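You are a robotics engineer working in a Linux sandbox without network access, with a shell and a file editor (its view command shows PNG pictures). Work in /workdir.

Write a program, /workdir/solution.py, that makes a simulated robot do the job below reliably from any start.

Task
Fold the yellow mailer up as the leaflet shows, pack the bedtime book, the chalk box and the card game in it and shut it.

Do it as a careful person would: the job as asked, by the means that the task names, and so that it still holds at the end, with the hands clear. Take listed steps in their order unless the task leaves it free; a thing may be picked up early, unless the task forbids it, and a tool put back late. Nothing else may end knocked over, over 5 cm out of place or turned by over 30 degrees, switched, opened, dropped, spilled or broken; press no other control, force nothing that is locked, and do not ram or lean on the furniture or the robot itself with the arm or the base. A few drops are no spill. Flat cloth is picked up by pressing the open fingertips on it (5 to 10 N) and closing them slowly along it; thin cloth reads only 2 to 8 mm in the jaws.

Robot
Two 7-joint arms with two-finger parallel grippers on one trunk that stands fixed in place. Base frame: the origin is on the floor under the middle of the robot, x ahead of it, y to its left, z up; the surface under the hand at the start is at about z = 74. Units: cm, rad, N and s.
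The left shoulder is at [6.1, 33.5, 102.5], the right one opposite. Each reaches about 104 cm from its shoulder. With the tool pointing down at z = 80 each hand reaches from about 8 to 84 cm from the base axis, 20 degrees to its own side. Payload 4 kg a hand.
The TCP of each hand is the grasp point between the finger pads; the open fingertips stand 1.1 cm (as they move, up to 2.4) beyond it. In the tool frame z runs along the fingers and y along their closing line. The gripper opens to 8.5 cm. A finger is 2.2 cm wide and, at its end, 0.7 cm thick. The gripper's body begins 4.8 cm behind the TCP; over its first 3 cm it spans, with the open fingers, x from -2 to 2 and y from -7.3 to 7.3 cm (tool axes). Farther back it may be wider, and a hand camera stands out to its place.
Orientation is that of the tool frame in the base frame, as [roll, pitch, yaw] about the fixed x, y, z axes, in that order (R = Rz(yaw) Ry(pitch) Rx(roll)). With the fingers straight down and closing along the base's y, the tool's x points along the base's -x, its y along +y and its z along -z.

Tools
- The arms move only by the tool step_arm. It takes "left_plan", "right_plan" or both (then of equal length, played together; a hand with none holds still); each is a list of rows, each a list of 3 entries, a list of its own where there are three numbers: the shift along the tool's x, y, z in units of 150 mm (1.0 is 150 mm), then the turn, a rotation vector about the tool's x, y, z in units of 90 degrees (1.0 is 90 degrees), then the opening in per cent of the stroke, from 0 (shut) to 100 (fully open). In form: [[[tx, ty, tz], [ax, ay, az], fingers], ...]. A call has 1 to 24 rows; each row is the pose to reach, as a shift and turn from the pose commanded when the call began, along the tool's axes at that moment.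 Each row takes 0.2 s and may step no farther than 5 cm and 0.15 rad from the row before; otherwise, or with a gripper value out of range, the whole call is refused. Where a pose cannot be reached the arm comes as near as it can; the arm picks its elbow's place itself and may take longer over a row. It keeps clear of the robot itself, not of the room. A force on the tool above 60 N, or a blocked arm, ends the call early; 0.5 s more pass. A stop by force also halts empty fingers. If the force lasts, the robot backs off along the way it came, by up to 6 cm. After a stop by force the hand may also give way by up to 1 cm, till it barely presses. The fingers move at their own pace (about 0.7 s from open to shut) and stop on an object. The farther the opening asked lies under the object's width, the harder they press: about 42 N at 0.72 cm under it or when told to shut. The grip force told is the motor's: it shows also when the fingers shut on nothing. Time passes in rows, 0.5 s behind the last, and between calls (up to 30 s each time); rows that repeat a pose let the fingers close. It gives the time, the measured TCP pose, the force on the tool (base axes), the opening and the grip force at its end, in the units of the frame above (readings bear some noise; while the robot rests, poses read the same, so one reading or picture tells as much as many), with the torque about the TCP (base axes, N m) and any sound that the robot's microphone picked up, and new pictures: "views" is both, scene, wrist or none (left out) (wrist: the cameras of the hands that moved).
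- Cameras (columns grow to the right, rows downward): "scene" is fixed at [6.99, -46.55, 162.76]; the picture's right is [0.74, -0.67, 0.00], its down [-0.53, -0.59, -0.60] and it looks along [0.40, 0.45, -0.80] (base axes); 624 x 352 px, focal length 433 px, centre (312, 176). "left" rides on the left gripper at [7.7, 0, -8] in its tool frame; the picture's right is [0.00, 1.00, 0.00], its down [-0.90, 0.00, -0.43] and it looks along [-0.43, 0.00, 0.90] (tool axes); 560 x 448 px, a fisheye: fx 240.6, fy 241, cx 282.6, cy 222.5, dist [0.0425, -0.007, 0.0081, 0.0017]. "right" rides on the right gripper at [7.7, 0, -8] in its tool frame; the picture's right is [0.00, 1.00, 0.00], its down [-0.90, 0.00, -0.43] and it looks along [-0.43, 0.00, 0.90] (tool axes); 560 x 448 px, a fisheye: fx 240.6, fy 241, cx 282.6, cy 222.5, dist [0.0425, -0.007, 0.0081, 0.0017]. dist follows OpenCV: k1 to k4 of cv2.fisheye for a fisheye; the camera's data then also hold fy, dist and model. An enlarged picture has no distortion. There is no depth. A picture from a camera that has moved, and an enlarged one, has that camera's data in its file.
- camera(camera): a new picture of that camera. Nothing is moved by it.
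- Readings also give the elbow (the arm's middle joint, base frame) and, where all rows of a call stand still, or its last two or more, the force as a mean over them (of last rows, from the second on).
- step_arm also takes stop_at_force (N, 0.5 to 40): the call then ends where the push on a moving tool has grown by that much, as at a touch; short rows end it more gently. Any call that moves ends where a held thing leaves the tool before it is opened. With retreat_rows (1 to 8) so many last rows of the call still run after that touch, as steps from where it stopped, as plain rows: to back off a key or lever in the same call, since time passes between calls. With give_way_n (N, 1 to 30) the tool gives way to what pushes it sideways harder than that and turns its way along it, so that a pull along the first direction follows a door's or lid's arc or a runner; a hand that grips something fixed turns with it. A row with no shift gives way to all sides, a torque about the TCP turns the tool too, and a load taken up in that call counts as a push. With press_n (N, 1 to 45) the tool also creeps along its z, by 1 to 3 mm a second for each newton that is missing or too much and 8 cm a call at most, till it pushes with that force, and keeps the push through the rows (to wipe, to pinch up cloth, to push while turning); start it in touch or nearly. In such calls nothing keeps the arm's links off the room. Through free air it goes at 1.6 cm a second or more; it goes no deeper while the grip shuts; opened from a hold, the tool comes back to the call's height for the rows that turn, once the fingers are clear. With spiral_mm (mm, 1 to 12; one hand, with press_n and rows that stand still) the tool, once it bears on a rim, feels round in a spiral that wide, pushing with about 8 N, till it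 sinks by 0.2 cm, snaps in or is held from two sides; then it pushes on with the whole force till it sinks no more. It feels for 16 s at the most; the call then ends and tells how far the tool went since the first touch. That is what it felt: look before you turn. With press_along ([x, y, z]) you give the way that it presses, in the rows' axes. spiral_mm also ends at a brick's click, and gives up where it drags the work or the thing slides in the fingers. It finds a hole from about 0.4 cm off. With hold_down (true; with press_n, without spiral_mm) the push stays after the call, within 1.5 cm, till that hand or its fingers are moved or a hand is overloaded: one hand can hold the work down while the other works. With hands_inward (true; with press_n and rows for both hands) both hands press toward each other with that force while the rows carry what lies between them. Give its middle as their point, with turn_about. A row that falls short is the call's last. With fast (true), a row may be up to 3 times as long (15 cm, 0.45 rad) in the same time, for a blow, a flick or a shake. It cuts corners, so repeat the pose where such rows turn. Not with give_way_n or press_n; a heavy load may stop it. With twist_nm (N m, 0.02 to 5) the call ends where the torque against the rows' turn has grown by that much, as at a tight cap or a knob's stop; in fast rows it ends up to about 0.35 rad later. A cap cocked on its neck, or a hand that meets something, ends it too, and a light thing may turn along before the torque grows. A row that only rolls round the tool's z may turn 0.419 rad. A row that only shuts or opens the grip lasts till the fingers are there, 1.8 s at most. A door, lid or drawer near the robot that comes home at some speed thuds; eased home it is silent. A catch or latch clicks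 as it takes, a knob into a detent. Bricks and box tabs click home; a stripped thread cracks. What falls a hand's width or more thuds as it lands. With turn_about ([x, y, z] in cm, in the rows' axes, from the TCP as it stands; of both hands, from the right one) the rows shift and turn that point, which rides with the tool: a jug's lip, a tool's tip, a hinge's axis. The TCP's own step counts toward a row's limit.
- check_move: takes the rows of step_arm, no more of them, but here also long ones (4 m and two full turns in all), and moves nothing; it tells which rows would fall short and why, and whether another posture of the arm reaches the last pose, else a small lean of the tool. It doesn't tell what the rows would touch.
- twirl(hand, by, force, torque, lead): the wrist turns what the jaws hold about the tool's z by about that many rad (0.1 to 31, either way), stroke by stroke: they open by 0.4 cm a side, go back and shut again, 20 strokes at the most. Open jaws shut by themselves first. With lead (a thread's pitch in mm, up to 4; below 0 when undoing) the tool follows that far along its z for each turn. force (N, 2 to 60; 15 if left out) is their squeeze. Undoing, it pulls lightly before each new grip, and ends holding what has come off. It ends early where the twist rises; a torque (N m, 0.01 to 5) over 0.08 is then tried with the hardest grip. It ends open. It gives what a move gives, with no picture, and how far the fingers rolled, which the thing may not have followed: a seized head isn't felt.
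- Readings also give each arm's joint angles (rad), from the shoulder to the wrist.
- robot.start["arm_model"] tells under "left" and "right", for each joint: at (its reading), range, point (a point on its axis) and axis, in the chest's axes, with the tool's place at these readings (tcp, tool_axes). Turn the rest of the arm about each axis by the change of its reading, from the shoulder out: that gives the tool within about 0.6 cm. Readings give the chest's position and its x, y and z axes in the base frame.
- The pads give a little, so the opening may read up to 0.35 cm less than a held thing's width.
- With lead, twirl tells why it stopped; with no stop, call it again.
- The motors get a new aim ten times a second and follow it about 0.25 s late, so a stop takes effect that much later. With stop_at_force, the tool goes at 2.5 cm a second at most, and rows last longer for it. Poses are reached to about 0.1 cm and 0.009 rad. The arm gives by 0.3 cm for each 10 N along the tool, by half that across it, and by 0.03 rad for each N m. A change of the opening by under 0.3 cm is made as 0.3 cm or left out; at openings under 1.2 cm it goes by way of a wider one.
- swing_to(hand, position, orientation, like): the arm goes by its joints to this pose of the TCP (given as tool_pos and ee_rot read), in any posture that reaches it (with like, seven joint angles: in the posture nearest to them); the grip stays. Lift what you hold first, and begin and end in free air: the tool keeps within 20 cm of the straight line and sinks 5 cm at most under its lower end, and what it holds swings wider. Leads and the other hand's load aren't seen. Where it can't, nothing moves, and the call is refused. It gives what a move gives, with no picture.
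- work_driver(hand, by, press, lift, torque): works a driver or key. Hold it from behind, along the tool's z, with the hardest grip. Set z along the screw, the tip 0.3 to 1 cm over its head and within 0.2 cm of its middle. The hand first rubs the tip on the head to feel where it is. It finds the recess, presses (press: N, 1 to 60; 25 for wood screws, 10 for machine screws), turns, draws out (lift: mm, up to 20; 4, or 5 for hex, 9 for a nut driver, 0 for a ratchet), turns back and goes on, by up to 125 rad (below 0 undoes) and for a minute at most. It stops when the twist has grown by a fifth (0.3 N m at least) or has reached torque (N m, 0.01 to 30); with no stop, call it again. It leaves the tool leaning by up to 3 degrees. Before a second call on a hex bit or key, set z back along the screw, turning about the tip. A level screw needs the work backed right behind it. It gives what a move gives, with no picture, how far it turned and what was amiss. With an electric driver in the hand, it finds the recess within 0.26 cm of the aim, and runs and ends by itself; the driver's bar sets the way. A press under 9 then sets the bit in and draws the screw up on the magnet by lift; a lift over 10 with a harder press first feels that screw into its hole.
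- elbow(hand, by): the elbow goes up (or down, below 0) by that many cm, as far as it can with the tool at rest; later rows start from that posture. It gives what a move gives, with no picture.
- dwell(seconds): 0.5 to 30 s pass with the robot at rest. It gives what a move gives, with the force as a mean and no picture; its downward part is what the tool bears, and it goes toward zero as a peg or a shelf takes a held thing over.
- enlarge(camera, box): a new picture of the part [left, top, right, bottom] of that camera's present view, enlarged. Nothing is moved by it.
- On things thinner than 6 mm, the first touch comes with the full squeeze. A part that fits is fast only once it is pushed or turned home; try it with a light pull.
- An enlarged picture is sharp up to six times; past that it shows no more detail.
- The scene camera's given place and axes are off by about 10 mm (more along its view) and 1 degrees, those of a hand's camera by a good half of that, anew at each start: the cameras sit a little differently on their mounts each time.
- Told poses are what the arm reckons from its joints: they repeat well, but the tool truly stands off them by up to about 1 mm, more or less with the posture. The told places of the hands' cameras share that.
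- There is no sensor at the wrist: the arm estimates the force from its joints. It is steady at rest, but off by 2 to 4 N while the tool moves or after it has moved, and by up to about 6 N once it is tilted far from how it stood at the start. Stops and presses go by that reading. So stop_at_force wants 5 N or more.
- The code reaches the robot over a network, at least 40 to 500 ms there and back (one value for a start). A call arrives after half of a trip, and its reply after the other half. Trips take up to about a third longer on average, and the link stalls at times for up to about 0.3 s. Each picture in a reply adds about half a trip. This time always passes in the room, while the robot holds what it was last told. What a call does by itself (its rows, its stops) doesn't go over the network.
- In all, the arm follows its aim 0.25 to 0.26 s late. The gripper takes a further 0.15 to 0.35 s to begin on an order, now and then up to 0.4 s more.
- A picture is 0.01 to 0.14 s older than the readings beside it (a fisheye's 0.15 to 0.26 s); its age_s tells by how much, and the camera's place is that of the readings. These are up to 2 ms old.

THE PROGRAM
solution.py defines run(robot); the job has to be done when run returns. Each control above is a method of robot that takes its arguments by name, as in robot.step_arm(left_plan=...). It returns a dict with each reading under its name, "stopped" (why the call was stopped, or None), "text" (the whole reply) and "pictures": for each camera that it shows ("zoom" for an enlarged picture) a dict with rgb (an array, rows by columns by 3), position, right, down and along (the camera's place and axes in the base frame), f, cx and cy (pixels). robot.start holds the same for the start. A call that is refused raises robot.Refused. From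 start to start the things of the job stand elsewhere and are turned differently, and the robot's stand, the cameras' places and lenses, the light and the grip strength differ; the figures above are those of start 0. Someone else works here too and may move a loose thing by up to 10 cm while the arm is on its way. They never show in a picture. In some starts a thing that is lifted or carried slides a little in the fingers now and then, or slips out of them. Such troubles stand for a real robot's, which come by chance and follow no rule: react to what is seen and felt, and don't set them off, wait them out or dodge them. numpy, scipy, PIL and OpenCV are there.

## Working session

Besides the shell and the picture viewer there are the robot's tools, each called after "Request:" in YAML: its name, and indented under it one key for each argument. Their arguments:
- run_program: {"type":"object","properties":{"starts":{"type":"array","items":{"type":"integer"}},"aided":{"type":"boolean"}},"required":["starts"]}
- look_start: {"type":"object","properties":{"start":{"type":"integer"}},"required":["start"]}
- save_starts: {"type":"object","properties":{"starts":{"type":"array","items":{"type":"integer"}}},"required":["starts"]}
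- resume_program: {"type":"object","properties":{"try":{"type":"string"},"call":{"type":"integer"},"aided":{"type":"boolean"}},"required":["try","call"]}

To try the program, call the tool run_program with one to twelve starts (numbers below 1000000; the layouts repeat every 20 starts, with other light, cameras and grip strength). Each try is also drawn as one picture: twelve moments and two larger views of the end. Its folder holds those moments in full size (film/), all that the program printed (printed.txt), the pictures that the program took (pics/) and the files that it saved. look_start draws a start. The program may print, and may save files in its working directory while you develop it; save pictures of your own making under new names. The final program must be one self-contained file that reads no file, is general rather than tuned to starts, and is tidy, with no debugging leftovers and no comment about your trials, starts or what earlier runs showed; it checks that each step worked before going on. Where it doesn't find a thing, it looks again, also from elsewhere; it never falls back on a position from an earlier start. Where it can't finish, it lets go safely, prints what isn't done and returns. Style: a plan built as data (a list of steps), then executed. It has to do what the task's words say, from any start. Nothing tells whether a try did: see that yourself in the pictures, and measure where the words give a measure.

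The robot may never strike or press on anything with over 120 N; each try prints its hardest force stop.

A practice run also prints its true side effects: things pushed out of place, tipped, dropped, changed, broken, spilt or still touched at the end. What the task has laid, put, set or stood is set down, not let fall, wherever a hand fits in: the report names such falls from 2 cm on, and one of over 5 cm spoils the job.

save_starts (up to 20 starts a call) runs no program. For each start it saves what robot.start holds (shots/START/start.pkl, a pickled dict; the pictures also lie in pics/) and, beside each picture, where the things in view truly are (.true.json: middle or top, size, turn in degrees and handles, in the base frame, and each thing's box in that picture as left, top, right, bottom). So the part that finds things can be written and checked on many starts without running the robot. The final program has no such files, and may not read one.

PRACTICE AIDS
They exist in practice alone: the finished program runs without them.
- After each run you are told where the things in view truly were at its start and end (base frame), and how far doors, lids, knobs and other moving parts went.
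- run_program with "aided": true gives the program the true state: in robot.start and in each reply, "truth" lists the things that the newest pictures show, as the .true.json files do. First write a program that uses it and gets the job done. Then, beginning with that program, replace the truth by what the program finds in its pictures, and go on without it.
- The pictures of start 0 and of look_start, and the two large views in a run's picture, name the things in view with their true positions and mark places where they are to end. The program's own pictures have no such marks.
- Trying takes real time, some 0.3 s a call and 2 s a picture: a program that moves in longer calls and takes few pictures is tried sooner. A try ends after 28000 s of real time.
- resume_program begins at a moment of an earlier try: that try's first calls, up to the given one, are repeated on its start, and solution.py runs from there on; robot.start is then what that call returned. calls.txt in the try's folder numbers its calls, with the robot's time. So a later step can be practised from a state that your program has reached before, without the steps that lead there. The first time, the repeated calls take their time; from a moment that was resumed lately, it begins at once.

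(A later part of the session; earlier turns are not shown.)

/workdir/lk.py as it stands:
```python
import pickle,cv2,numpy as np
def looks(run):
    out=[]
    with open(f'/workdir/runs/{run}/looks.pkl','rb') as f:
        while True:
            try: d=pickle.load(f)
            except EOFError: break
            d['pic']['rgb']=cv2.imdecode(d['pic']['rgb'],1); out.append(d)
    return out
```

```bash
cd /workdir && cat src/p4_job.py src/p5_fold.py
```

```text
# ---------------------------------------------------------------- hands and eyes together

SET_TIME = 6.0  # seconds for which a fold is held; card keeps about 0.6 of a held fold


def backed_off(way, distance, step=4.0):
    return way._replace(pos=way.pos - distance * way.rot[:, 2], step=step)


def shifted(way, shift, step=4.0):
    return way._replace(pos=way.pos + shift, step=step)


def overview(side, x):
    """High over the table, with the camera on that hand's half of it."""
    return tip_way(vec(x, 2 + 21 * side, TABLE + 30), tool_axes(UP, vec(-1, 0, 0)), OPEN)


class Job:
    """The robot, what it knows of the mailer, and the small moves that the steps are made of."""

    def __init__(self, robot):
        self.robot, self.arms = robot, Arms(robot)
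        self.mounts = {side: np.zeros(6) for side in HANDS}
        self.posts = {}  # where each hand last went to watch from
        self.box = None  # the mailer as last seen
        self.work_place = None
        self.folds, self.pending = {}, {}  # the planned folds: those made, and those under way
        self.holding = None  # the grip that steadies the mailer, and its side
        self.attempt = 0

    def axes(self, wrist, camera):
        return tool_axes(self.box.along(*wrist), self.box.along(*camera))

    def tip(self, place, rot, gap, step=4.0):
        return tip_way(self.box.at(*place), rot, gap, step)

    def parked(self, side):
        """Beside and above the mailer, out of every flap's way, with the camera on it."""
        return self.tip((-2, 23 * side, 27), self.axes((0, side * 1.1, 1), (0, -side, 0)), OPEN)

    def post(self, paths):
        """Send hands along these paths, to watch from their ends."""
        self.arms.together(paths)
        self.posts.update({side: ways[-1].pos for side, ways in paths.items()})

    def park(self, side, *before):
        self.post({side: [*before, self.parked(side)]})

    def watching(self):
        return [side for side, post in self.posts.items() if np.linalg.norm(self.arms.aim[side].pos - post) < 1]

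    def view(self, side):
        return View(self.robot.camera(camera=HANDS[side])["pictures"][HANDS[side]], self.mounts[side])

    def look(self):
        """See the mailer anew. Returns the views, by side."""
        views = {side: self.view(side) for side in self.watching()}
        self.box = track(Mailer(self.box.origin, self.box.yaw, self.folds), self.pending, list(views.values()))
        return views

    def has_moved(self):
        """Whether the mailer lies elsewhere than it was last seen."""
        before = self.box
        self.look()
        if np.linalg.norm(self.box.origin - before.origin) < 0.8 and abs(self.box.yaw - before.yaw) < 3:
            self.box = before
        return self.box is not before

    def approach(self, paths):
        """Bring hands up to the mailer, and make sure that it is still there."""
        self.arms.together(paths)
        if self.has_moved():
            raise Failed("the mailer has moved")

    def pinch(self, side):
        self.arms.jaws(side, 0)
        if not 0.12 < self.arms.gap(side) < 0.8:
            raise Failed(f"the {HANDS[side]} jaws have not got the card")

    def hold(self, holding):
        """Steady the mailer with this grip and hand, or with none."""
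        if holding != self.holding and self.holding:
            grip, side = self.holding
            self.let_go(side, 1.6 if grip is by_tuck else 3.5)
            self.holding = None
            self.look()
        if holding != self.holding:
            grip, side = holding
            grip(self, side)
            self.holding = holding
            self.look()

    def let_go(self, side, gap):
        self.arms.jaws(side, gap)
        self.park(side, backed_off(self.arms.aim[side], 9, 2.5))

    def clear_hands(self):
        """Take both hands out of whatever they were doing, the steadying one last."""
        holder = self.holding and self.holding[1]
        self.holding = None
        for side in sorted(set(HANDS) - set(self.watching()), key=lambda side: side == holder):
            self.arms.resync(side, min(self.arms.gap(side) + 2, OPEN))
            away = backed_off(self.arms.aim[side], 12, 2.0)
            self.arms.move({side: [self.arms.aim[side]]})
            self.arms.move({side: [away] if away.pos[2] < TABLE + 36 else []})

    def recover(self):
        """Clear the hands and find the mailer again, from above if it doesn't show from beside."""
        self.clear_hands()
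        if self.box:
            try:
                self.post({side: [self.parked(side)] for side in HANDS})
                self.look()
            except Failed:
                self.post({side: [overview(side, 46)] for side in HANDS})
                self.look()

    def pin(self, side, u, v, gap, lean):
        """Pin the blank to the table with both fingertips."""
        rot = self.axes((0, side * sin(lean), cos(lean)), (0, -side, 0))
        touch = CARD + 1.1 * sin(lean)
        near = self.tip((u, v, touch + 1), rot, gap, 2.0)
        return [backed_off(near, 8), near, self.tip((u, v, touch - 1.6), rot, gap, 0.6)]

    def unpin(self, side):
        up = shifted(self.arms.aim[side], 2.3 * UP, 1.0)
        return [up, backed_off(up, 8, 3.0)]

    def lift_edge(self, side, crease, length, camera):
        """Raise a flap that lies flat: the back of a finger bears on its edge and takes it along.

        A first, low lift leaves the edge off the table, so that the second gets a deeper hold."""
        rot = tool_axes(crease.toward(90), self.box.along(*camera))

        def nail(angle, radius, height, step):
            return tip_way(crease.at(angle, radius) + 0.75 * crease.out + (height - CARD / 2) * UP, rot, 0, step)

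        clear = length + 1.2
        for bearing, top in ((length - 1.4, 32), (length - 0.9, 56)):
            self.arms.go(side, nail(0, clear + 1, 6, 4.0), nail(0, clear, 0.8, 2.0), nail(0, clear, -0.3, 0.5),
                         nail(0, bearing, -0.3, 0.4))
            self.arms.go(side, *[nail(angle, bearing, -0.3, 0.4) for angle in np.linspace(6, top, 6)])
            self.arms.wait(SET_TIME / 2)
            self.arms.go(side, nail(0.6 * top, length, -0.3, 1.5), nail(0.3 * top, clear + 1, 0, 1.5))


def behind(crease, angle, length, overlap, rot, step=1.5):
    """Shut fingers, turned as given, against the outer face of a flap, `overlap` in from its far edge."""
    wrist = -rot[:, 2]
    slope = max(angle, np.degrees(np.arctan2(wrist @ crease.up, wrist @ crease.out)))
    normal = crease.toward(slope - 90)
    corners = vec((1.1, 0.75, 0), (0.8, 1.3, -0.5))
    stand_off = max(corners[:, :2] @ abs(normal @ rot)[:2] - corners[:, 2] * (normal @ rot)[2]) + CARD / 2
    return tip_way(crease.at(angle, length) - overlap * crease.toward(slope) + stand_off * normal, rot, 0.0, step)


def by_front(job, side):
    """Grip the front wall from above."""
    around = job.tip((-6.15, 3.5 * side, 4.9), job.axes((0, side * sin(40), cos(40)), (0, -side, 0)), 5.0, 1.5)
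    job.approach({side: [shifted(around, 6 * UP)]})
    job.arms.go(side, around)
    job.pinch(side)


def on_tuck(box, side, gap, step=2.0):
    """The jaws round the end of the tuck flap."""
    crease, angle, outward = box.crease("tuck"), box.angles["tuck"], box.along(0, side, 0)
    rot = tool_axes(outward + 0.55 * crease.toward(angle), -side * crease.toward(angle))
    return tip_way(crease.at(angle, 3.5) + 5.4 * outward, rot, gap, step)


def by_tuck(job, side):
    """Grip the tuck flap and bear down on the standing lid with it."""
    around = on_tuck(job.box, side, 3.0)
    job.approach({side: [backed_off(around, 10)]})
    job.arms.go(side, around)
    job.pinch(side)
    job.arms.go(side, shifted(job.arms.aim[side], -0.4 * UP, 0.2))


# ---------------------------------------------------------------- folding

def survey(job):
    """Find the blank from three poses of each hand, and with it how the cameras truly sit."""
    def views_from(way):
        job.post({side: [way(side)] for side in HANDS})
        return [job.view(side) for side in HANDS]

    job.mounts = {side: np.zeros(6) for side in HANDS}
    views = views_from(lambda side: overview(side, (48, 40, 56)[job.attempt % 3]))
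    guess = find_blank(views)
    job.box = Mailer(guess.origin, 0)
    views += views_from(lambda side: job.tip((2, 13 * side, 25), job.axes((0, 0.2 * side, 1), (-1, 0, 0)), OPEN))
    views += views_from(job.parked)
    job.box = None
    box = fit_rim(guess, views, (), list(job.mounts.values()))
    if min(agreement(box, views[first:first + 2]) for first in (0, 2, 4)) < WELL_SEEN:
        raise Failed("the views of the blank do not agree")
    edge, things = table_limits(views[:4], box)
    y = np.clip(things + 32, 16, 28)  # room for the fingers beyond the side wall, within the right arm's reach
    job.box, job.work_place = box, vec(np.clip(edge + 19, 43, 52 - (y - 16) / 3), y, TABLE)


def square(job):
    """Drag the blank to the work place and turn it square, with the fingertips of both hands."""
    def on_blank(side, share, height, step):
        yaw = np.clip(job.box.yaw, -62, 62) * (0.5 - 1.25 * share)  # the blank lags behind the fingers
        at = Mailer(job.box.origin + 1.1 * share * (job.work_place - job.box.origin), yaw)
        rot = tool_axes(at.along(0, side * sin(30), cos(30)), at.along(0, -side, 0))
        return tip_way(at.at(0, 11.5 * side, CARD + 0.55 + height), rot, 2.0, step)

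    def both(stages):
        return {side: [on_blank(side, *stage) for stage in stages] for side in HANDS}

    for _ in range(4):
        if abs(job.box.yaw) < 3 and np.linalg.norm(job.box.origin - job.work_place) < 1.6:
            return
        job.arms.together(both([(0, 8, 4.0), (0, 1, 3.0), (0, -0.9, 0.6)]))
        job.arms.together(both([(share, -0.9, 4.5) for share in np.linspace(0, 1, 16)]))
        leaving = both([(1, 1, 0.8), (1, 10, 4.0)])
        job.box = Mailer(job.work_place, job.box.yaw - np.clip(job.box.yaw, -62, 62))
        job.post({side: [*ways, job.parked(side)] for side, ways in leaving.items()})
        job.look()
    raise Failed("the blank does not follow the fingers")


def raise_front(job, fold=165):
    arms, box = job.arms, job.box
    crease = box.crease("front").moved(box.along(0, -3.5, 0))
    rot = tool_axes(crease.toward(82), box.along(0, 1, 0))

    def pushing(angle):
        length, lap = np.interp(angle, (40, 70), (6.9, 7.25)), np.interp(angle, (90, 150), (1.7, 2.2))
        return behind(crease, angle, length, lap, rot)

    start = max(16, box.angles["front"] - 20)
    beside = shifted(pushing(start), 1.6 * crease.out, 1.5)
    if box.angles["front"] < 25:
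        job.approach({LEFT: job.pin(LEFT, 3, 1, 5.0, 45)})
        job.lift_edge(RIGHT, crease, 7.25, (0, 1, 0))
        arms.go(LEFT, job.unpin(LEFT)[0], *job.pin(LEFT, 7, 3, 5.0, 45)[1:])
    else:
        job.approach({LEFT: job.pin(LEFT, 7, 3, 5.0, 45)})
        arms.go(RIGHT, shifted(beside, 2 * crease.out + 9 * UP), shifted(beside, 2 * crease.out, 2.0))
    arms.go(RIGHT, beside, pushing(start)._replace(step=0.6), *map(pushing, np.linspace(start + 8, fold, 16)))
    arms.wait(SET_TIME + 3)
    job.park(RIGHT, *map(pushing, np.linspace(fold, 75, 9)), backed_off(pushing(75), 8))
    job.park(LEFT, *job.unpin(LEFT))


def raise_back(job, fold=160):
    """Raise the back wall, and the lid with it, by its right ear."""
    arms, box = job.arms, job.box
    start, ear = box.angles["back"], box.angles["right back ear"]

    def on_ear(wall, ear, gap=0.0, step=2.0):
        rise = box.crease("back").toward(wall)
        crease = box.folded({"back": wall}).crease("right back ear")
        return tip_way(crease.at(ear, 2.8) + 3.8 * rise, tool_axes(crease.toward(ear) + 0.38 * rise, rise), gap, step)

    if start < 25:
        start, crease = 0, box.folded({"back": 0}).crease("right back ear").moved(box.along(3.6, 0, 0))
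        job.approach({LEFT: job.pin(LEFT, 7, 3, 5.0, 45)})
        job.lift_edge(RIGHT, crease, 5.63, (1, 0, 0))
        beside = tip_way(crease.at(10, 6.5), tool_axes(crease.toward(82), box.along(1, 0, 0)), 3.5, 1.5, crease.out)
        arms.go(RIGHT, shifted(arms.aim[RIGHT], 3 * UP)._replace(gap=3.5))
        arms.go(RIGHT, shifted(beside, 4 * UP, 1.5), beside, on_ear(0, 55, 3.5, 1.0))
        job.pinch(RIGHT)
        arms.go(LEFT, *job.unpin(LEFT), *job.pin(LEFT, 0, 17.5, OPEN, 50))
    else:
        job.approach({LEFT: job.pin(LEFT, 0, 17.5, OPEN, 50)})
        arms.go(RIGHT, backed_off(on_ear(start, ear, 4.0), 9), on_ear(start, ear, 4.0))
        job.pinch(RIGHT)
    path = [on_ear(wall, np.interp(wall, (0, 20, 90, 125, 160), (55, 42, 0, -12, -54)))
            for wall in np.linspace(7, fold, 23) if wall > start]
    arms.go(RIGHT, *path, shifted(path[-1], box.crease("back").toward(255), 0.3))
    arms.wait(SET_TIME + 3)
    arms.go(RIGHT, *path[:-11:-1])
    job.let_go(RIGHT, 3.5)
    job.park(LEFT, *job.unpin(LEFT))


def fold_ear(job, side, wall, fold=156):
    name = f"{HANDS[side]} {wall} ear"
    crease = job.box.folded({"front": 90, "back": 88}).crease(name).moved(2.5 * UP)

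    def pushing(angle):
        steep = 1.3 if wall == "front" else np.interp(angle, (20, 100), (0.6, 0.75))
        rot = tool_axes(crease.toward(np.interp(angle, (20, 100), (0, 24))) + steep * UP, UP)
        return behind(crease, angle, 5.63, 1.4, rot)

    start = min(-40, job.folds[name] - 15)
    first = shifted(pushing(start), -crease.up, 2.5)
    job.arms.go(side, backed_off(first, 9), first)
    job.arms.go(side, *map(pushing, np.linspace(start, fold, 17)))
    job.arms.wait(SET_TIME)
    job.park(side, *map(pushing, np.linspace(fold, 60, 8)), backed_off(pushing(60), 10))


def stand_back(job, side):
    """Set the back wall and the lid upright by a wing, and bend that wing out of the side wall's way."""
    def on_wing(box, angle, gap, step):
        rise = box.crease("lid").toward(box.angles["lid"])
        crease = box.crease(f"{HANDS[side]} wing")
        rot = tool_axes(crease.toward(angle) + 0.8 * rise, rise)
        return tip_way(crease.at(angle, 3.0) + 6.0 * rise, rot, gap, step)

    around, upright = on_wing(job.box, -5, 6.0, 2.5), job.box.folded({"back": 91, "lid": 0})
    job.arms.go(side, backed_off(around, 8), around)
    job.arms.go(side, on_wing(upright, -28, 2.0, 0.5))
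    job.pinch(side)
    job.arms.wait(SET_TIME / 2)
    job.arms.go(side, on_wing(upright, -10, 0, 0.5))
    job.let_go(side, 5.0)


def roll_side(job, side):
    """Raise a side wall and roll its inner half over the ears."""
    arms, box, hand = job.arms, job.box, HANDS[side]
    root = box.crease(f"{hand} outer").moved(box.along(-0.5, 0, 0))

    def ridge(outer, inner):
        return root._replace(point=root.at(outer, 7.29) + 0.7 * root.toward((outer + inner) / 2))

    def lifting(outer, inner):
        lean, roll = np.interp(outer, (20, 80), (42, 0)), np.interp(outer, (20, 70), (70, 0))
        rot = job.axes((-0.27, side * sin(lean), cos(lean)), (-cos(roll), -side * sin(roll), 0))
        return behind(ridge(outer, inner), inner, 7.1, 2.6, rot)

    def rolling(outer, inner, backing, step=0.8):
        touch = ridge(outer, inner).at(inner, 4.0, CARD / 2)
        gap = backing - (touch - root.point) @ root.out
        return tip_way(touch, job.axes((-0.27, 0, 1), (-1, 0, 0)), gap, step, -root.out)

    start = min(box.angles[f"{hand} outer"] - 15, 60)
    rising = [lifting(outer, outer + np.interp(outer, (20, 70), (35, 60))) for outer in range(20, 71, 10) if outer > start]
    if start < 15:  # the other hand tips the mailer a little, so that the fingers get under the wall
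        level, under = arms.aim[-side]._replace(step=0.3), lifting(16, 16)
        pivot, tilt = box.at(0, -9.83 * side, 0), turn(box.along(side, 0, 0), 9)
        arms.together({-side: [level._replace(pos=pivot + tilt @ (level.pos - pivot), rot=tilt @ level.rot)],
                       side: [shifted(under, 3 * root.out + 10 * UP)]})
        arms.go(side, shifted(under, 3 * root.out, 3.0), under, lifting(18, 30), lifting(20, 45))
        arms.go(-side, level)
    else:
        arms.go(side, shifted(rising[0], 4 * root.out + 10 * UP), shifted(rising[0], 4 * root.out, 3.0))
    arms.go(side, *rising)
    arms.go(side, rolling(80, 145, 2.5, 1.0), rolling(90, 160, 2.5, 1.0),
            *[rolling(92, inner, np.interp(inner, (205, 230), (2.2, 0.3))) for inner in range(170, 231, 10)])


def fold_side(job, side):
    """Roll a side wall in, squeeze its halves together and press it down till its tabs click home."""
    arms, clicks = job.arms, job.arms.clicks

    def astride(gap, height, step=0.6):
        place = (-0.5, side * (10.0 - max(gap, 1.0) / 2), height)
        return job.tip(place, job.axes((-0.27, 0, 1), (-1, 0, 0)), gap, step)

    if job.box.angles[f"{HANDS[side]} outer"] < 80:
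        roll_side(job, side)
    else:
        arms.go(side, *[astride(5.0, height, 3.0)._replace(gap=7.0) for height in (13, 4.2)])
    arms.go(side, astride(3.2, 4.2), astride(3.4, 1.5))
    arms.go(side, *[astride(*pair) for pair in np.repeat(((2.6, 1.5), (2.0, 1.7), (1.4, 1.9), (0.3, 2.1)), 3, 0)])
    for _ in range(4):
        if arms.gap(side) > 1.3:
            arms.wait(SET_TIME / 2)
    if arms.gap(side) > 1.3:
        raise Failed("the inner wall does not come up to the outer one")
    arms.go(side, astride(0.3, 0.7, 0.2))
    arms.wait(SET_TIME / 2)
    arms.jaws(side, 2.5)
    arms.go(side, astride(0, 10, 2.0)._replace(gap=2.5), astride(0, 10))
    arms.go(side, astride(0, 8.3), astride(0, 7.0, 0.3))
    job.park(side, astride(0, 12, 2.0))
    if arms.clicks - clicks < 2 and not job.attempt:
        raise Failed("the tabs have not clicked")
```

```bash
cd /workdir && cat src/p6_pack.py src/p7_close.py src/p8_plan.py src/dev.py build.sh sm
```

```text
# ---------------------------------------------------------------- packing

BOTH_REACH = vec(47.5, 20.5, TABLE)  # where both hands can pack and shut the mailer
RIGHT_SHOULDER, ARM_REACH, HAND_LENGTH = vec(6.1, -33.5, 102.5), 71.0, 33.0
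LOOKOUTS = [(54, -22, 100), (45, -30, 180), (66, -25, 180), (48, -5, 180)]  # x, y and the camera's heading
STACK_U = 0.4  # the gifts lie a little behind the middle, clear of the tuck flap
OVER_WALL = 10.5


def slide(job, goal):
    """Bring the mailer, held by its front wall, square to the robot at this place."""
    side = job.holding[1]
    at, back = job.arms.aim[side], job.box.rot.T
    way = Way(goal + back @ (at.pos - job.box.origin), back @ at.rot, at.gap, 0.6)
    job.box = Mailer(goal, 0, job.box.angles)
    job.arms.go(side, way)
    job.park(-side)


def downward(point, heading, gap, step=4.0):
    """The right hand's fingers down at a point, leaning as far as the arm's reach needs."""
    inward = RIGHT_SHOULDER - point - HAND_LENGTH * UP
    lean = max(np.linalg.norm(inward) - ARM_REACH, 0) / HAND_LENGTH
    rot = tool_axes(UP + lean * unit(inward), vec(cos(heading), sin(heading), 0))
    return tip_way(point + abs(rot[2, 1]) * gap / 2 * UP, rot, gap, step)


def by_box(job, place, gap, step=4.0):
    """The right hand turned as it has to be to fit into the mailer."""
    return downward(job.box.at(*place), job.box.yaw + 180, gap, step)


def seek(job, gift):
    for x, y, heading in LOOKOUTS:
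        job.arms.go(RIGHT, downward(vec(x, y, TABLE + 28), heading, OPEN))
        spot = find_gift(job.view(RIGHT), gift, vec(55, -15, TABLE + 2), 40)
        if spot:
            return spot
    raise Failed(f"the {gift.name} is not to be seen")


def pick_up(job, gift, spot):
    """Come down on a gift in stages, seeing it anew at each, and grip it by its long sides."""
    arms, width = job.arms, gift.size[1]
    clear, grip, heading = width + 2.0, width - 0.35, 105

    def over(height, gap, step):
        place = spot.middle + 0.5 * vec(cos(heading), sin(heading), 0) + (height - THICK) * UP
        return downward(place, heading, grip, step)._replace(gap=gap)

    for height, radius, rise in ((12, 13, 0), (4.5, 6, 0.8)):
        heading += (spot.heading - heading + 90) % 180 - 90
        arms.go(RIGHT, over(height, OPEN, 4.0))
        seen = find_gift(job.view(RIGHT), gift, spot.middle, radius, rise)
        if not seen and rise:
            raise Failed(f"the {gift.name} is not where it was")
        spot = seen or spot
    heading += (spot.heading - heading + 90) % 180 - 90
    arms.go(RIGHT, over(3.5, clear, 1.0))
    arms.go(RIGHT, over(0.35, clear, 0.5), stop_at_force=14)
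    arms.jaws(RIGHT, grip)
    if abs(arms.gap(RIGHT) - width) > 0.25:
        raise Failed(f"the jaws have not got the {gift.name}")
    arms.go(RIGHT, over(4.0, grip, 1.5), by_box(job, (0, -26, 4.5), grip, 3.0), carrying=True)


def set_down(job, gift, level):
    """Take the held gift over the wall and lay it on the base or on the gifts before it."""
    arms, grip = job.arms, job.arms.aim[RIGHT].gap
    job.has_moved()
    arms.go(RIGHT, by_box(job, (0, -18, OVER_WALL), grip, 3.0), carrying=True)
    for _ in range(3):
        arms.go(RIGHT, by_box(job, (0, 0, OVER_WALL), grip, 3.0), carrying=True)
        if not job.has_moved():
            break
    tips = job.box.at(0, 0, OVER_WALL)
    held = find_gift(job.view(RIGHT), gift, tips + 1.2 * UP, 3, 0.6)
    ahead = np.clip((held.middle - tips) @ job.box.along(1, 0, 0), 0, 3) if held else 0.5
    u, floor = STACK_U - ahead, CARD + level * THICK
    arms.go(RIGHT, by_box(job, (u, 0, OVER_WALL), grip, 1.0), by_box(job, (u, 0, floor + 2.2), grip, 2.0), carrying=True)
    arms.move({RIGHT: [by_box(job, (u, 0, floor - 0.1), grip, 0.25)]}, carrying=True, stop_at_force=8)
    arms.jaws(RIGHT, grip + 1.85)
    arms.go(RIGHT, by_box(job, (u, 0, OVER_WALL), grip + 1.85, 2.5))


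def lies_well(box, gift, spot):
    """Whether a gift lies in the mailer, clear of where the lid's flaps go."""
    corners = level_grid(spot.middle, spot.heading, gift.size, 0.2).reshape(-1, 3)
    u, v, z = ((corners - box.origin) @ box.rot).T
    return -5.1 < u.min() and u.max() < 6.5 and abs(v).max() < 8.0 and z.max() < 6.8


def pack(job, gift, level):
    pick_up(job, gift, seek(job, gift))
    set_down(job, gift, level)
    spot = find_gift(job.view(RIGHT), gift, job.box.at(STACK_U, 0, CARD + (level + 1) * THICK), 7, 0.8)
    job.park(RIGHT, by_box(job, (0, -20, OVER_WALL + 2), OPEN))
    if not (spot and lies_well(job.box, gift, spot)):
        raise Failed(f"the {gift.name} does not lie well in the mailer")


# ---------------------------------------------------------------- shutting

def bend_tuck(job, fold=132):
    arms, box = job.arms, job.box

    def bending(start, end, count):
        return [on_tuck(box.folded({"back": 90, "lid": lid, "tuck": tuck}), RIGHT, 0)
                for lid, tuck in np.linspace(start, end, count)]

    around = on_tuck(box, RIGHT, 5.0)
    arms.go(RIGHT, backed_off(around, 10), around)
    job.pinch(RIGHT)
    arms.go(RIGHT, *bending((box.angles["lid"], box.angles["tuck"]), (-25, fold), 16))
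    arms.wait(SET_TIME)
    arms.go(RIGHT, *bending((-25, fold), (-2, 76), 8))
    job.let_go(RIGHT, 1.6)


def fold_wing(job, side, fold=162):
    """Sweep a wing round with one finger, and squeeze it to the lid with the other behind that."""
    rise = job.box.crease("lid").toward(job.box.angles["lid"])
    crease = job.box.crease(f"{HANDS[side]} wing").moved(6.0 * rise)
    rot = tool_axes(crease.out + 0.3 * rise, rise)

    def pushing(angle, step=1.5):
        pad = behind(crease, angle, 6.3, 1.5, rot).pos + rot[:, 2] * tip_reach(0)
        return tip_way(pad, rot, 6.5, step, crease.up)

    def squeezing(angle):
        pad = crease.at(angle, 4.8, CARD / 2) + 0.3 * crease.out
        gap = (pad - crease.point) @ crease.up + CARD / 2 + np.interp(angle, (100, 135), (1.5, 0))
        return tip_way(pad, rot, gap, 1.5, crease.up)

    job.arms.go(side, backed_off(pushing(-35), 8), pushing(-35, 2.5))
    job.arms.go(side, *map(pushing, np.linspace(-35, 85, 11)), *map(squeezing, np.linspace(100, fold, 10)))
    job.arms.wait(SET_TIME + 2)
    job.park(side, *map(squeezing, np.linspace(fold, 80, 10)), backed_off(squeezing(80), 8, 3.0))


def shut(job, fold=118):
    """Lower the lid with a finger on it and one on the tuck flap, steer the flap in, and press the lid home.

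    The right hand stands behind the mailer meanwhile, so that it doesn't slide away."""
    arms, box = job.arms, job.box
    lid, tuck = box.angles["lid"], box.angles["tuck"]
    pressing, backing = job.axes((0, 0.7, 1), (0, -1, 0)), job.axes((0.42, -0.9, 1), (1, 0, 0))

    def claw(lid, tuck, step=0.6, clear=0.0):
        crease = box.folded({"back": 90, "lid": lid}).crease("tuck")
        on_lid, on_flap = crease.at(0, -4.3, CARD / 2), crease.at(tuck, 4.3, CARD / 2)
        lean = max(-12, lid + tuck / 2 - 90)
        away = box.along(-sin(lean), 0, cos(lean))
        rot = tool_axes(away + box.along(0, 0.7, 0), box.along(0, -1, 0))
        pad = on_flap + (0.63 + clear) * away + box.along(0, -0.9, 0)
        return tip_way(pad, rot, np.linalg.norm(on_lid - on_flap), step, box.along(-1, 0, 0))

    def clawing(start, end, count, step=0.6):
        return [claw(*pair, step) for pair in np.linspace(start, end, count)]

    above = claw(lid, tuck, 4.0, 3.0)
    job.approach({LEFT: [shifted(above, box.along(0, 18, 2)), above]})
    arms.go(LEFT, claw(lid, tuck, 1.0), *clawing((lid, tuck + 2), (42, tuck + 2), 10, 1.0))
    arms.go(RIGHT, job.tip((9, -14, 14), backing, 0), job.tip((9, 1, 12), backing, 0),
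            job.tip((9, 1, 4), backing, 0, 2.5), job.tip((7.35, 1, 4), backing, 0, 0.5))
    arms.go(LEFT, *clawing((42, tuck + 2), (46, fold), 10))
    arms.go(LEFT, *clawing((46, fold), (63, fold - 4), 6))
    arms.go(LEFT, *clawing((63, fold - 4), (68, 70), 6), *clawing((68, 70), (90, 5), 9))
    arms.wait(SET_TIME / 2)
    arms.go(LEFT, shifted(arms.aim[LEFT], 3 * UP, 1.0))
    arms.go(LEFT, job.tip((-4.3, -0.9, 11), pressing, 0))
    arms.go(LEFT, job.tip((-4.3, -0.9, 7.3), pressing, 0, 0.4))
    arms.wait(SET_TIME / 2)
    job.park(LEFT, job.tip((-4.3, -0.9, 11), pressing, 0, 0.6), job.tip((-4.3, 4, 18), pressing, 0))
    job.park(RIGHT, job.tip((9.35, 1, 4), backing, 0, 1.0), job.tip((9.35, 1, 18), backing, 0))


# ---------------------------------------------------------------- the plan

# A step: what it is for, what to call, how the mailer is steadied, the folds that it leaves,
# and the least angle that the first of them has to keep.
Step = namedtuple("Step", "aim action args holding folds least", defaults=((), None, {}, None))
TRIES = 4


def ear_step(side, wall):
    name = f"{HANDS[side]} {wall} ear"
    return Step(f"fold in the {name}", fold_ear, (side, wall), (by_front, -side), {name: 87}, 68)


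def side_step(side):
    hand = HANDS[side]
    folds = {f"{hand} inner": 95, f"{hand} top": 85, f"{hand} outer": 89.7,
             f"{hand} front ear": 90, f"{hand} back ear": 90, "front": 90, "back": 89.3}
    return Step(f"fold and lock the {hand} wall", fold_side, (side,), (by_front, -side), folds, 90)


def wing_step(side):
    name = f"{HANDS[side]} wing"
    return Step(f"fold in the {name}", fold_wing, (side,), (by_tuck, -side), {name: 95}, 88)


PLAN = [
    Step("find the blank", survey),
    Step("lay the blank square", square),
    Step("raise the front wall", raise_front, (), None, {"front": 91, "left front ear": -34, "right front ear": -34}, 78),
    Step("raise the back wall", raise_back, (), None, {"back": 88, "left back ear": -15, "right back ear": -15}, 78),
    *[ear_step(side, wall) for side in (LEFT, RIGHT) for wall in ("back", "front")],
    Step("set the back wall upright", stand_back, (RIGHT,), (by_front, LEFT), {"back": 88, "right wing": -10}, 83),
    side_step(RIGHT),
    side_step(LEFT),
    Step("bring the mailer within both hands' reach", slide, (BOTH_REACH,), (by_front, RIGHT)),
    *[Step(f"pack the {gift.name}", pack, (gift, level)) for level, gift in enumerate((BOOK, CHALK, CARDS))],
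    Step("fold the tuck flap", bend_tuck, (), (by_front, LEFT), {"tuck": 75, "lid": -3}, 60),
    wing_step(LEFT),
    wing_step(RIGHT),
    Step("shut the lid", shut, (), None, {"lid": 91, "tuck": 88}, 86),
]


def check(job, step):
    """See that the step's fold has kept."""
    views = job.look()
    for name in list(step.folds)[:1]:
        hidden = name.endswith(("ear", "wing"))
        angle = flap_angle(job.box, views[step.args[0]], name) if hidden else job.box.angles[name]
        if angle < step.least:
            raise Failed(f"the fold stands at {angle:.0f} degrees")


def carry_out(job, step):
    """Do a step, anew from clear hands if it goes wrong. Returns whether it is done."""
    job.pending = step.folds
    for job.attempt in range(TRIES):
        try:
            if job.attempt:
                job.recover()
            job.hold(step.holding)
            step.action(job, *step.args)
            check(job, step)
        except (Failed, job.robot.Refused) as trouble:
            print(f"{step.aim}: {trouble}")
        else:
            job.folds.update(step.folds)
            return True
    return False


def run(robot):
    job = Job(robot)
    for number, step in enumerate(PLAN):
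        if not carry_out(job, step):
            job.clear_hands()
            print("Not done: " + "; ".join(left.aim for left in PLAN[number:]) + ".")
            return
    print("The mailer is folded, packed and shut.")


# ---------------------------------------------------------------- DEV
import builtins,sys,pickle
np.set_printoptions(precision=1,suppress=True,linewidth=200)
if 'LOCAL' not in globals():
    _log=open('log.txt','w')
    def print(*a,**k): builtins.print(*a,**k,file=_log,flush=True)
def _short(n): return n.replace('yellow mailer ','').replace('lid wing','wing').replace('wall top','top').replace(' wall','').replace(' flap','')
def _ab(k): return ''.join(w[0] for w in k.split())
_T={}; _fresh=set()
def truth_update(r):
    for x in r.get('truth') or []: _T[x['name']]=x; _fresh.add(_short(x['name']))
    return {x['name']:x for x in r.get('truth') or []}
def truth_box():
    m=_T['yellow mailer']
    return Mailer((*m['centre'][:2],74.0),(m['yaw']+90+90)%180-90,{_short(k):x['now'] for k,x in _T.items() if 'now' in x and k.startswith('yellow')})
def box_text(b):
    return '(%.1f %.1f %.1f) '%(*b.origin[:2],b.yaw)+' '.join('%s=%d'%(_ab(k),round(v)) for k,v in b.angles.items() if abs(v)>1.5)
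_prev={}
class Spy:
    def __init__(s,r): s.r=r; s.n=0; s.start=r.start; s.Refused=r.Refused; truth_update(r.start)
    def __getattr__(s,name):
        def call(**k):
            r=getattr(s.r,name)(**k); s.n+=1
            if name!='camera': _fresh.clear()
            t=truth_update(r)
            if name=='camera' and 'LOCAL' not in globals():
                p=dict(r['pictures'][k['camera']]); p['rgb']=cv2.imencode('.png',p['rgb'])[1]
                pickle.dump(dict(n=s.n,cam=k['camera'],pic=p,truth=dict(_T),fresh=list(t)),open('looks.pkl','ab'))
            if name!='camera':
                f=sys._getframe(1)
                while f.f_code.co_name in('play','move','go','together','jaws','wait','post','park','approach','pinch'): f=f.f_back
                now={_ab(_short(k)):x['now'] for k,x in t.items() if 'now' in x}
                m=_T.get('yellow mailer')
                for w,e in(('back',1),('front',-1)):
                    x=t.get('yellow mailer right %s ear'%w) or t.get('yellow mailer left %s ear'%w)
                    if m and x and w[0] not in now:
                        d=turn(UP,m['yaw']+90).T@x['axis']*(e if 'left' in x['name'] else -e); now[w[0]]=(np.degrees(np.arctan2(d[2],e*d[0]))+30)%360-30
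                ch=' '.join('%s=%d'%(k,v) for k,v in now.items() if abs(v-_prev.get(k,0))>1.5)
                _prev.update({k:v for k,v in now.items() if abs(v-_prev.get(k,0))>1.5}); m=t.get('yellow mailer')
                for g in('bedtime book','chalk box','card game','gift tray'):
                    if g in t and np.linalg.norm(np.subtract(t[g]['centre'],_prev.get(g,0)))>.3: _prev[g]=t[g]['centre']; ch+=' %s%s y%d t%d'%(g[:4],t[g]['centre'],t[g]['yaw'],t[g].get('tilt',0))
                extra=[l for l in r['text'].split('\n') if l and not l.startswith(('left_','right_','chest','clock')) and 'joints allow' not in l]
                print('[%d] %s:%d t%.0f'%(s.n,f.f_code.co_name,f.f_lineno-f.f_code.co_firstlineno,r['clock']),*['%s%s g%.1f e%d'%(h[0].upper(),np.round(r[h+'_force']).astype(int),r[h+'_finger_gap'],r[h+'_elbow'][2]) for h in('left','right') if h+'_plan' in k or name!='step_arm'],
                      '(%.1f %.1f %.1f %d t%d)'%(*m['centre'][:2],m['centre'][2]-74.1,m['yaw']+90,m['tilt']) if m else '',ch,'!%s'%extra if extra else '',s.r.report() if hasattr(s.r,'report') and 'LOCAL' in globals() else '')
            return r
        return call
_look=Job.look
def _dev_look(job):
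    if 'LOCAL' in globals(): job.box=truth_box(); return {1:None,-1:None}
    V=_look(job); b=job.box; o=''
    if 'yellow mailer' in _T:
        tb=truth_box(); o='err %s %.1f '%((b.origin-tb.origin)[:2].round(2).tolist(),b.yaw-tb.yaw)+' '.join('%s %d/%d'%(_ab(k),b.angles[k],tb.angles[k]) for k in loose_creases(b,job.pending) if k in _fresh and abs(b.angles[k]-tb.angles[k])>3)
    else: o=' '.join('%s=%d'%(_ab(k),b.angles[k]) for k in loose_creases(b,job.pending))
    print('LOOK%d (%.1f %.1f %.1f) q%.2f'%(len(V),*b.origin[:2],b.yaw,agreement(b,list(V.values()))),o); return V
Job.look=_dev_look
_flap=flap_angle
def flap_angle(box,view,name):
    a=box.angles[name] if view is None else _flap(box,view,name); print('FLAP',name,a,truth_box().angles[name] if name in _fresh else ''); return a
_find=find_gift
def find_gift(view,gift,*a):
    s=_find(view,gift,*a); x=_T.get(gift.name) if gift.name in _fresh else None
    print('GIFT',gift.name[:4],s and '%.2f %s %.0f'%s,'err %s'%(s.middle-x['centre']-.8*UP) if s and x else x and x['centre']); return s
_carry=carry_out
def carry_out(job,step):
    print('STEP',PLAN.index(step),step.aim); 
    if job.box and 'LOCAL' not in globals(): builtins.print(repr((PLAN.index(step),job.robot.n,[m.round(5).tolist() for m in job.mounts.values()],job.box.origin.round(2).tolist(),round(float(job.box.yaw),1),job.work_place.tolist())),file=open('states.txt','a'),flush=True)
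    return _carry(job,step)
_run=run
def run(robot): _run(Spy(robot))
def resume(robot,state,last=99):
    job=Job(Spy(robot)); k,job.robot.n,m,o,yaw,wp=state; job.mounts=dict(zip(HANDS,map(np.array,m))); job.work_place=np.array(wp)
    for s in PLAN[:k]: job.folds.update(s.folds)
    job.box=Mailer(o,yaw,job.folds); job.holding=PLAN[k-1].holding; job.posts={s:job.arms.aim[s].pos for s in HANDS if not(job.holding and job.holding[1]==s)}
    if job.holding: job.arms.resync(job.holding[1],0)
    job.look()
    for s in PLAN[k:last+1]:
        if not carry_out(job,s): job.clear_hands(); print('Not done'); break
    return job
#!/bin/sh
cat src/p[1-8]*.py src/dev.py $1 > solution.py; python3 -c "compile(open('solution.py').read(),'s','exec')"
#!/bin/sh
# sm run-prefix : troubles only
for d in runs/$1*/; do echo "== $d"; grep -E "^[a-zA-Z]|!\[" $d/log.txt | grep -vE "^(LOOK|STEP|FLAP|GIFT)|heard: click(, click)?'\]" | sed -E 's/^(\[[0-9]+\] [a-z_]+:[0-9]+).*!\[/\1 [/' | cut -c1-${2:-200}; done
```

View /workdir/start0/pics/000_scene.png

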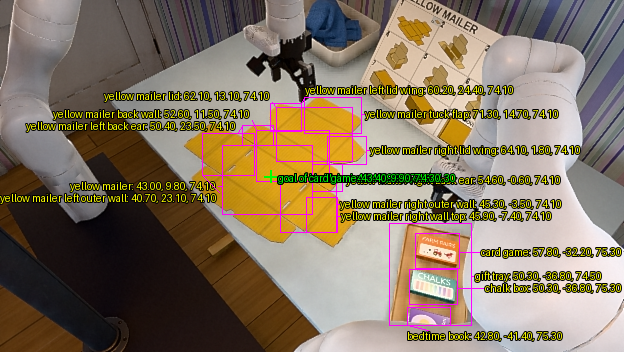

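```bash
cd /workdir && ls runs | tail -8; ./sm 041; cat v.py ed.py; ls runs/041_start11
```

```text
037_start7
038_start11
039_start11
040_start11
041_start11
041_start13
041_start16
041_start18
== runs/041_start11/
[14] square:18 ['stopped in row 4 (left hand): the held thing left the tool; the commanded pose is now the measured one'] 
[30] raise_front:14 ['stopped in row 5 (left hand): the held thing left the tool; the commanded pose is now the measured one'] 
[36] raise_front:21 ['stopped in row 5 (left hand): the held thing left the tool; the commanded pose is now the measured one'] 
raise the front wall: the fold stands at -1 degrees
[54] raise_front:14 ['stopped in row 5 (left hand): the held thing left the tool; the commanded pose is now the measured one'] 
[60] raise_front:21 ['stopped in row 4 (left hand): the held thing left the tool; the commanded pose is now the measured one'] 
[79] raise_back:18 ['stopped in row 5 (left hand): the held thing left the tool; the commanded pose is now the measured one'] 
fold in the left front ear: the mailer is not to be seen in the shape it should have
fold in the right back ear: the mailer is not to be seen in the shape it should have
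[209] pick_up:18 ["stopped in row 7 (right hand): the force on the tool changed by as much as was asked; the commanded pose now lies on the row's line, as far along as the tool got"] 
pack the bedtime book: stopped in row 7 (right hand): the force on the tool changed by as much as was asked; the commanded pose now lies on the row's line, as far along as the tool got
[223] pick_up:19 ['stopped in row 1 (right hand): the held thing left the tool; the commanded pose is now the measured one'] 
pack the bedtime book: the jaws have not got the bedtime book
[247] set_down:14 ["stopped in row 9 (right hand): the force on the tool changed by as much as was asked; the commanded pose now lies on the row's line, as far along as the tool got"] 
[284] pick_up:18 ["stopped in row 4 (right hand): the force on the tool changed by as much as was asked; the commanded pose now lies on the row's line, as far along as the tool got"] 
pack the card game: stopped in row 4 (right hand): the force on the tool changed by as much as was asked; the commanded pose now lies on the row's line, as far along as the tool got
[306] set_down:14 ["stopped in row 10 (right hand): the force on the tool changed by as much as was asked; the commanded pose now lies on the row's line, as far along as the tool got"] 
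The mailer is folded, packed and shut.
== runs/041_start13/
[14] square:18 ['stopped in row 3 (left hand): the held thing left the tool; the commanded pose is now the measured one'] 
[30] raise_front:14 ['stopped in row 5 (left hand): the held thing left the tool; the commanded pose is now the measured one'] 
[36] raise_front:21 ['stopped in row 5 (left hand): the held thing left the tool; the commanded pose is now the measured one'] 
[55] raise_back:18 ['stopped in row 5 (left hand): the held thing left the tool; the commanded pose is now the measured one'] 
[215] set_down:14 ["stopped in row 10 (right hand): the force on the tool changed by as much as was asked; the commanded pose now lies on the row's line, as far along as the tool got"] 
The mailer is folded, packed and shut.
== runs/041_start16/
[7] views_from:1 ['right hand out of reach, approached as far as the arm can: row 4 (row 4: joint 6, 7 at its end (1 is at the shoulder); short by 0.8 cm and 0.14 rad)'] 
find the blank: a pose was out of reach
[10] recover:5 ['right hand out of reach, approached as far as the arm can: row 1 (row 1: joint 6, 7 at its end (1 is at the shoulder); short by 0.7 cm and 0.122 rad)'] 
[20] views_from:1 ['right hand out of reach, approached as far as the arm can: row 4 (row 4: joint 6, 7 at its end (1 is at the shoulder); short by 0.8 cm and 0.14 rad)'] 
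find the blank: a pose was out of reach
[24] recover:5 ['right hand out of reach, approached as far as the arm can: row 1 (row 1: joint 6, 7 at its end (1 is at the shoulder); short by 0.7 cm and 0.122 rad)'] 
[25] recover:8 ['left hand out of reach, approached as far as the arm can: row 13 (row 13: joint 7 at its end (1 is at the shoulder); short by 0.8 cm and 0.157 rad)'] 
find the blank: a pose was out of reach
[28] recover:5 ['left hand out of reach, approached as far as the arm can: row 1 (row 1: joint 7 at its end (1 is at the shoulder); short by 0.4 cm and 0.122 rad)'] 
[44] square:15 ['stops so far: 1, the hardest at 61 N', 'stopped in row 13 (right hand): the force on the tool passed its limit at 61 N (the readings are from after the stop); the commanded pose is no
lay the blank square: stopped in row 13 (right hand): the force on the tool passed its limit at 61 N (the readings are from after the stop); the commanded pose is now the measured one
[45] clear_hands:7 ['stops so far: 1, the hardest at 61 N'] 
[46] clear_hands:8 ['stops so far: 1, the hardest at 61 N'] 
[47] clear_hands:7 ['stops so far: 1, the hardest at 61 N'] 
[48] clear_hands:8 ['stops so far: 1, the hardest at 61 N'] 
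[49] recover:5 ['right hand out of reach, approached as far as the arm can: row 5 (row 5: joint 6, 7 at its end (1 is at the shoulder); short by 0.5 cm and 0.017 rad)', 'stops so far: 1, the hardest a
[50] recover:8 ['stops so far: 1, the hardest at 61 N'] 
[53] square:14 ['right hand out of reach, approached as far as the arm can: row 4 (row 4: joint 6, 7 at its end (1 is at the shoulder); short by 0.7 cm and 0.035 rad)', 'stops so far: 1, the hardest a
lay the blank square: a pose was out of reach
[54] clear_hands:7 ['stops so far: 1, the hardest at 61 N'] 
[55] clear_hands:8 ['stops so far: 1, the hardest at 61 N'] 
[56] clear_hands:7 ['stops so far: 1, the hardest at 61 N'] 
[57] recover:5 ['right hand out of reach, approached as far as the arm can: row 1 (row 1: joint 6, 7 at its end (1 is at the shoulder); short by 1.1 cm and 0.122 rad)', 'stops so far: 1, the hardest a
[58] recover:8 ['stops so far: 1, the hardest at 61 N'] 
[61] square:14 ['right hand out of reach, approached as far as the arm can: row 4 (row 4: joint 6, 7 at its end (1 is at the shoulder); short by 0.6 cm and 0.035 rad)', 'stops so far: 1, the hardest a
lay the blank square: a pose was out of reach
[62] clear_hands:7 ['stops so far: 1, the hardest at 61 N'] 
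[63] clear_hands:8 ['stops so far: 1, the hardest at 61 N'] 
[64] clear_hands:7 ['stops so far: 1, the hardest at 61 N'] 
[65] clear_hands:8 ['right hand out of reach, approached as far as the arm can: row 1 (row 1: joint 6, 7 at its end (1 is at the shoulder); short by 1.1 cm and 0.0 rad)', 'stops so far: 1, the hardest
[66] recover:5 ['right hand out of reach, approached as far as the arm can: row 1 (row 1: joint 6, 7 at its end (1 is at the shoulder); short by 1.1 cm and 0.122 rad)', 'stops so far: 1, the hardest a
[67] recover:8 ['left hand out of reach, approached as far as the arm can: row 10 (row 10: joint 4 at its end (1 is at the shoulder); short by 0.5 cm and 0.07 rad)', 'stops so far: 1, the hardest at 6
lay the blank square: a pose was out of reach
[68] clear_hands:7 ['stops so far: 1, the hardest at 61 N'] 
Not done: lay the blank square; raise the front wall; raise the back wall; fold in the left back ear; fold in the left front ear; fold in the right back ear; fold in the right front ear; set the back 
== runs/041_start18/
[29] raise_front:14 ['stopped in row 5 (left hand): the held thing left the tool; the commanded pose is now the measured one'] 
[35] raise_front:21 ['stopped in row 5 (left hand): the held thing left the tool; the commanded pose is now the measured one'] 
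[54] raise_back:18 ['stopped in row 5 (left hand): the held thing left the tool; the commanded pose is now the measured one'] 
fold in the right back ear: the mailer is not to be seen in the shape it should have
fold in the right back ear: the mailer is not to be seen in the shape it should have
fold in the right back ear: the mailer is not to be seen in the shape it should have
fold in the right back ear: the mailer is not to be seen in the shape it should have
Not done: fold in the right back ear; fold in the right front ear; set the back wall upright; fold and lock the right wall; fold and lock the left wall; bring the mailer within both hands' reach; pack
import time,sys,glob,ast
from lk import *
from PIL import Image
exec(''.join(open(f).read() for f in sorted(glob.glob('src/p[1-8]*.py'))))
np.set_printoptions(precision=2,suppress=True,linewidth=200)
def short(n): return n.replace('yellow mailer ','').replace('lid wing','wing').replace('wall top','top').replace(' wall','').replace(' flap','')
def ab(k): return ''.join(w[0] for w in k.split())
def tbox(T,flat=False):
    m=T['yellow mailer']; b=Mailer((*m['centre'][:2],74.0),(m['yaw']+180)%180-90,{short(k):x['now'] for k,x in T.items() if 'now' in x and k.startswith('yellow')})
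    return b
def draw(view,box,scale=1,im=None):
    im=cv2.resize(view.picture['rgb'] if im is None else im,None,fx=scale,fy=scale); px=edge_pixels(box.frames(),view)
    for p in np.split(np.int32(((px+.5)*scale-.5)*16),EDGE_SPLITS): cv2.polylines(im,[p],True,(0,0,255),1,cv2.LINE_AA,4)
    return im
def states(run): return [ast.literal_eval(l) for l in open(f'runs/{run}/states.txt')]
def views(run):
    "groups of consecutive pictures: (n, step, [View], truth, fresh)"
    S=states(run); mo=dict(zip(('left','right'),map(np.array,S[0][2]))); G=[]
    for d in looks(run):
        k=max([s[0] for s in S if s[1]<d['n']],default=0); v=View(d['pic'],mo[d['cam']]); v.cam=d['cam']; v.n=d['n']
        if G and G[-1][2][-1].n==d['n']-1 and len(G[-1][2])==1 and G[-1][2][0].cam!=v.cam: G[-1][2].append(v); G[-1][3]=d['truth']; G[-1][4]|=set(map(short,d['fresh']))
        else: G.append([d['n'],k,[v],d['truth'],set(map(short,d['fresh']))])
    return G
def ymap(v): return np.uint8(np.dstack([v.yellow*120+128]*3))
def save(T,cols,name='a'):
    T=T+[0*T[0]]*(-len(T)%cols); Image.fromarray(np.vstack([np.hstack(T[i:i+cols]) for i in range(0,len(T),cols)])).save(f'pics/{name}.png')
import re
class Ed:
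    def __init__(s,f): s.f=f; s.s=open(f).read()
    def fn(s,new):
        new=new.strip('\n'); head=re.match(r'(def|class) \w+',new).group(0)
        m0=re.search(r'^'+head+r'\b',s.s,re.M)
        if not m0: s.s=s.s.rstrip('\n')+'\n\n\n'+new+'\n'; return s.save()
        i=m0.start(); m=re.search(r'\n\n\n',s.s[i:]); s.s=s.s[:i]+new+(s.s[i+m.start():] if m else '\n'); return s.save()
    def rm(s,name):
        i=re.search(r'^(def|class) '+name+r'\b',s.s,re.M).start(); m=re.search(r'\n\n\n',s.s[i:]); s.s=s.s[:i]+(s.s[i+m.end():] if m else ''); return s.save()
    def rep(s,a,b,all=False):
        assert s.s.count(a)==1 or all and a in s.s,(s.s.count(a),a); s.s=s.s.replace(a,b); return s.save()
    def save(s): open(s.f,'w').write(s.s); return s
calls.txt
film
film.png
log.txt
looks.pkl
pics
printed.txt
solution.py
states.txt
```

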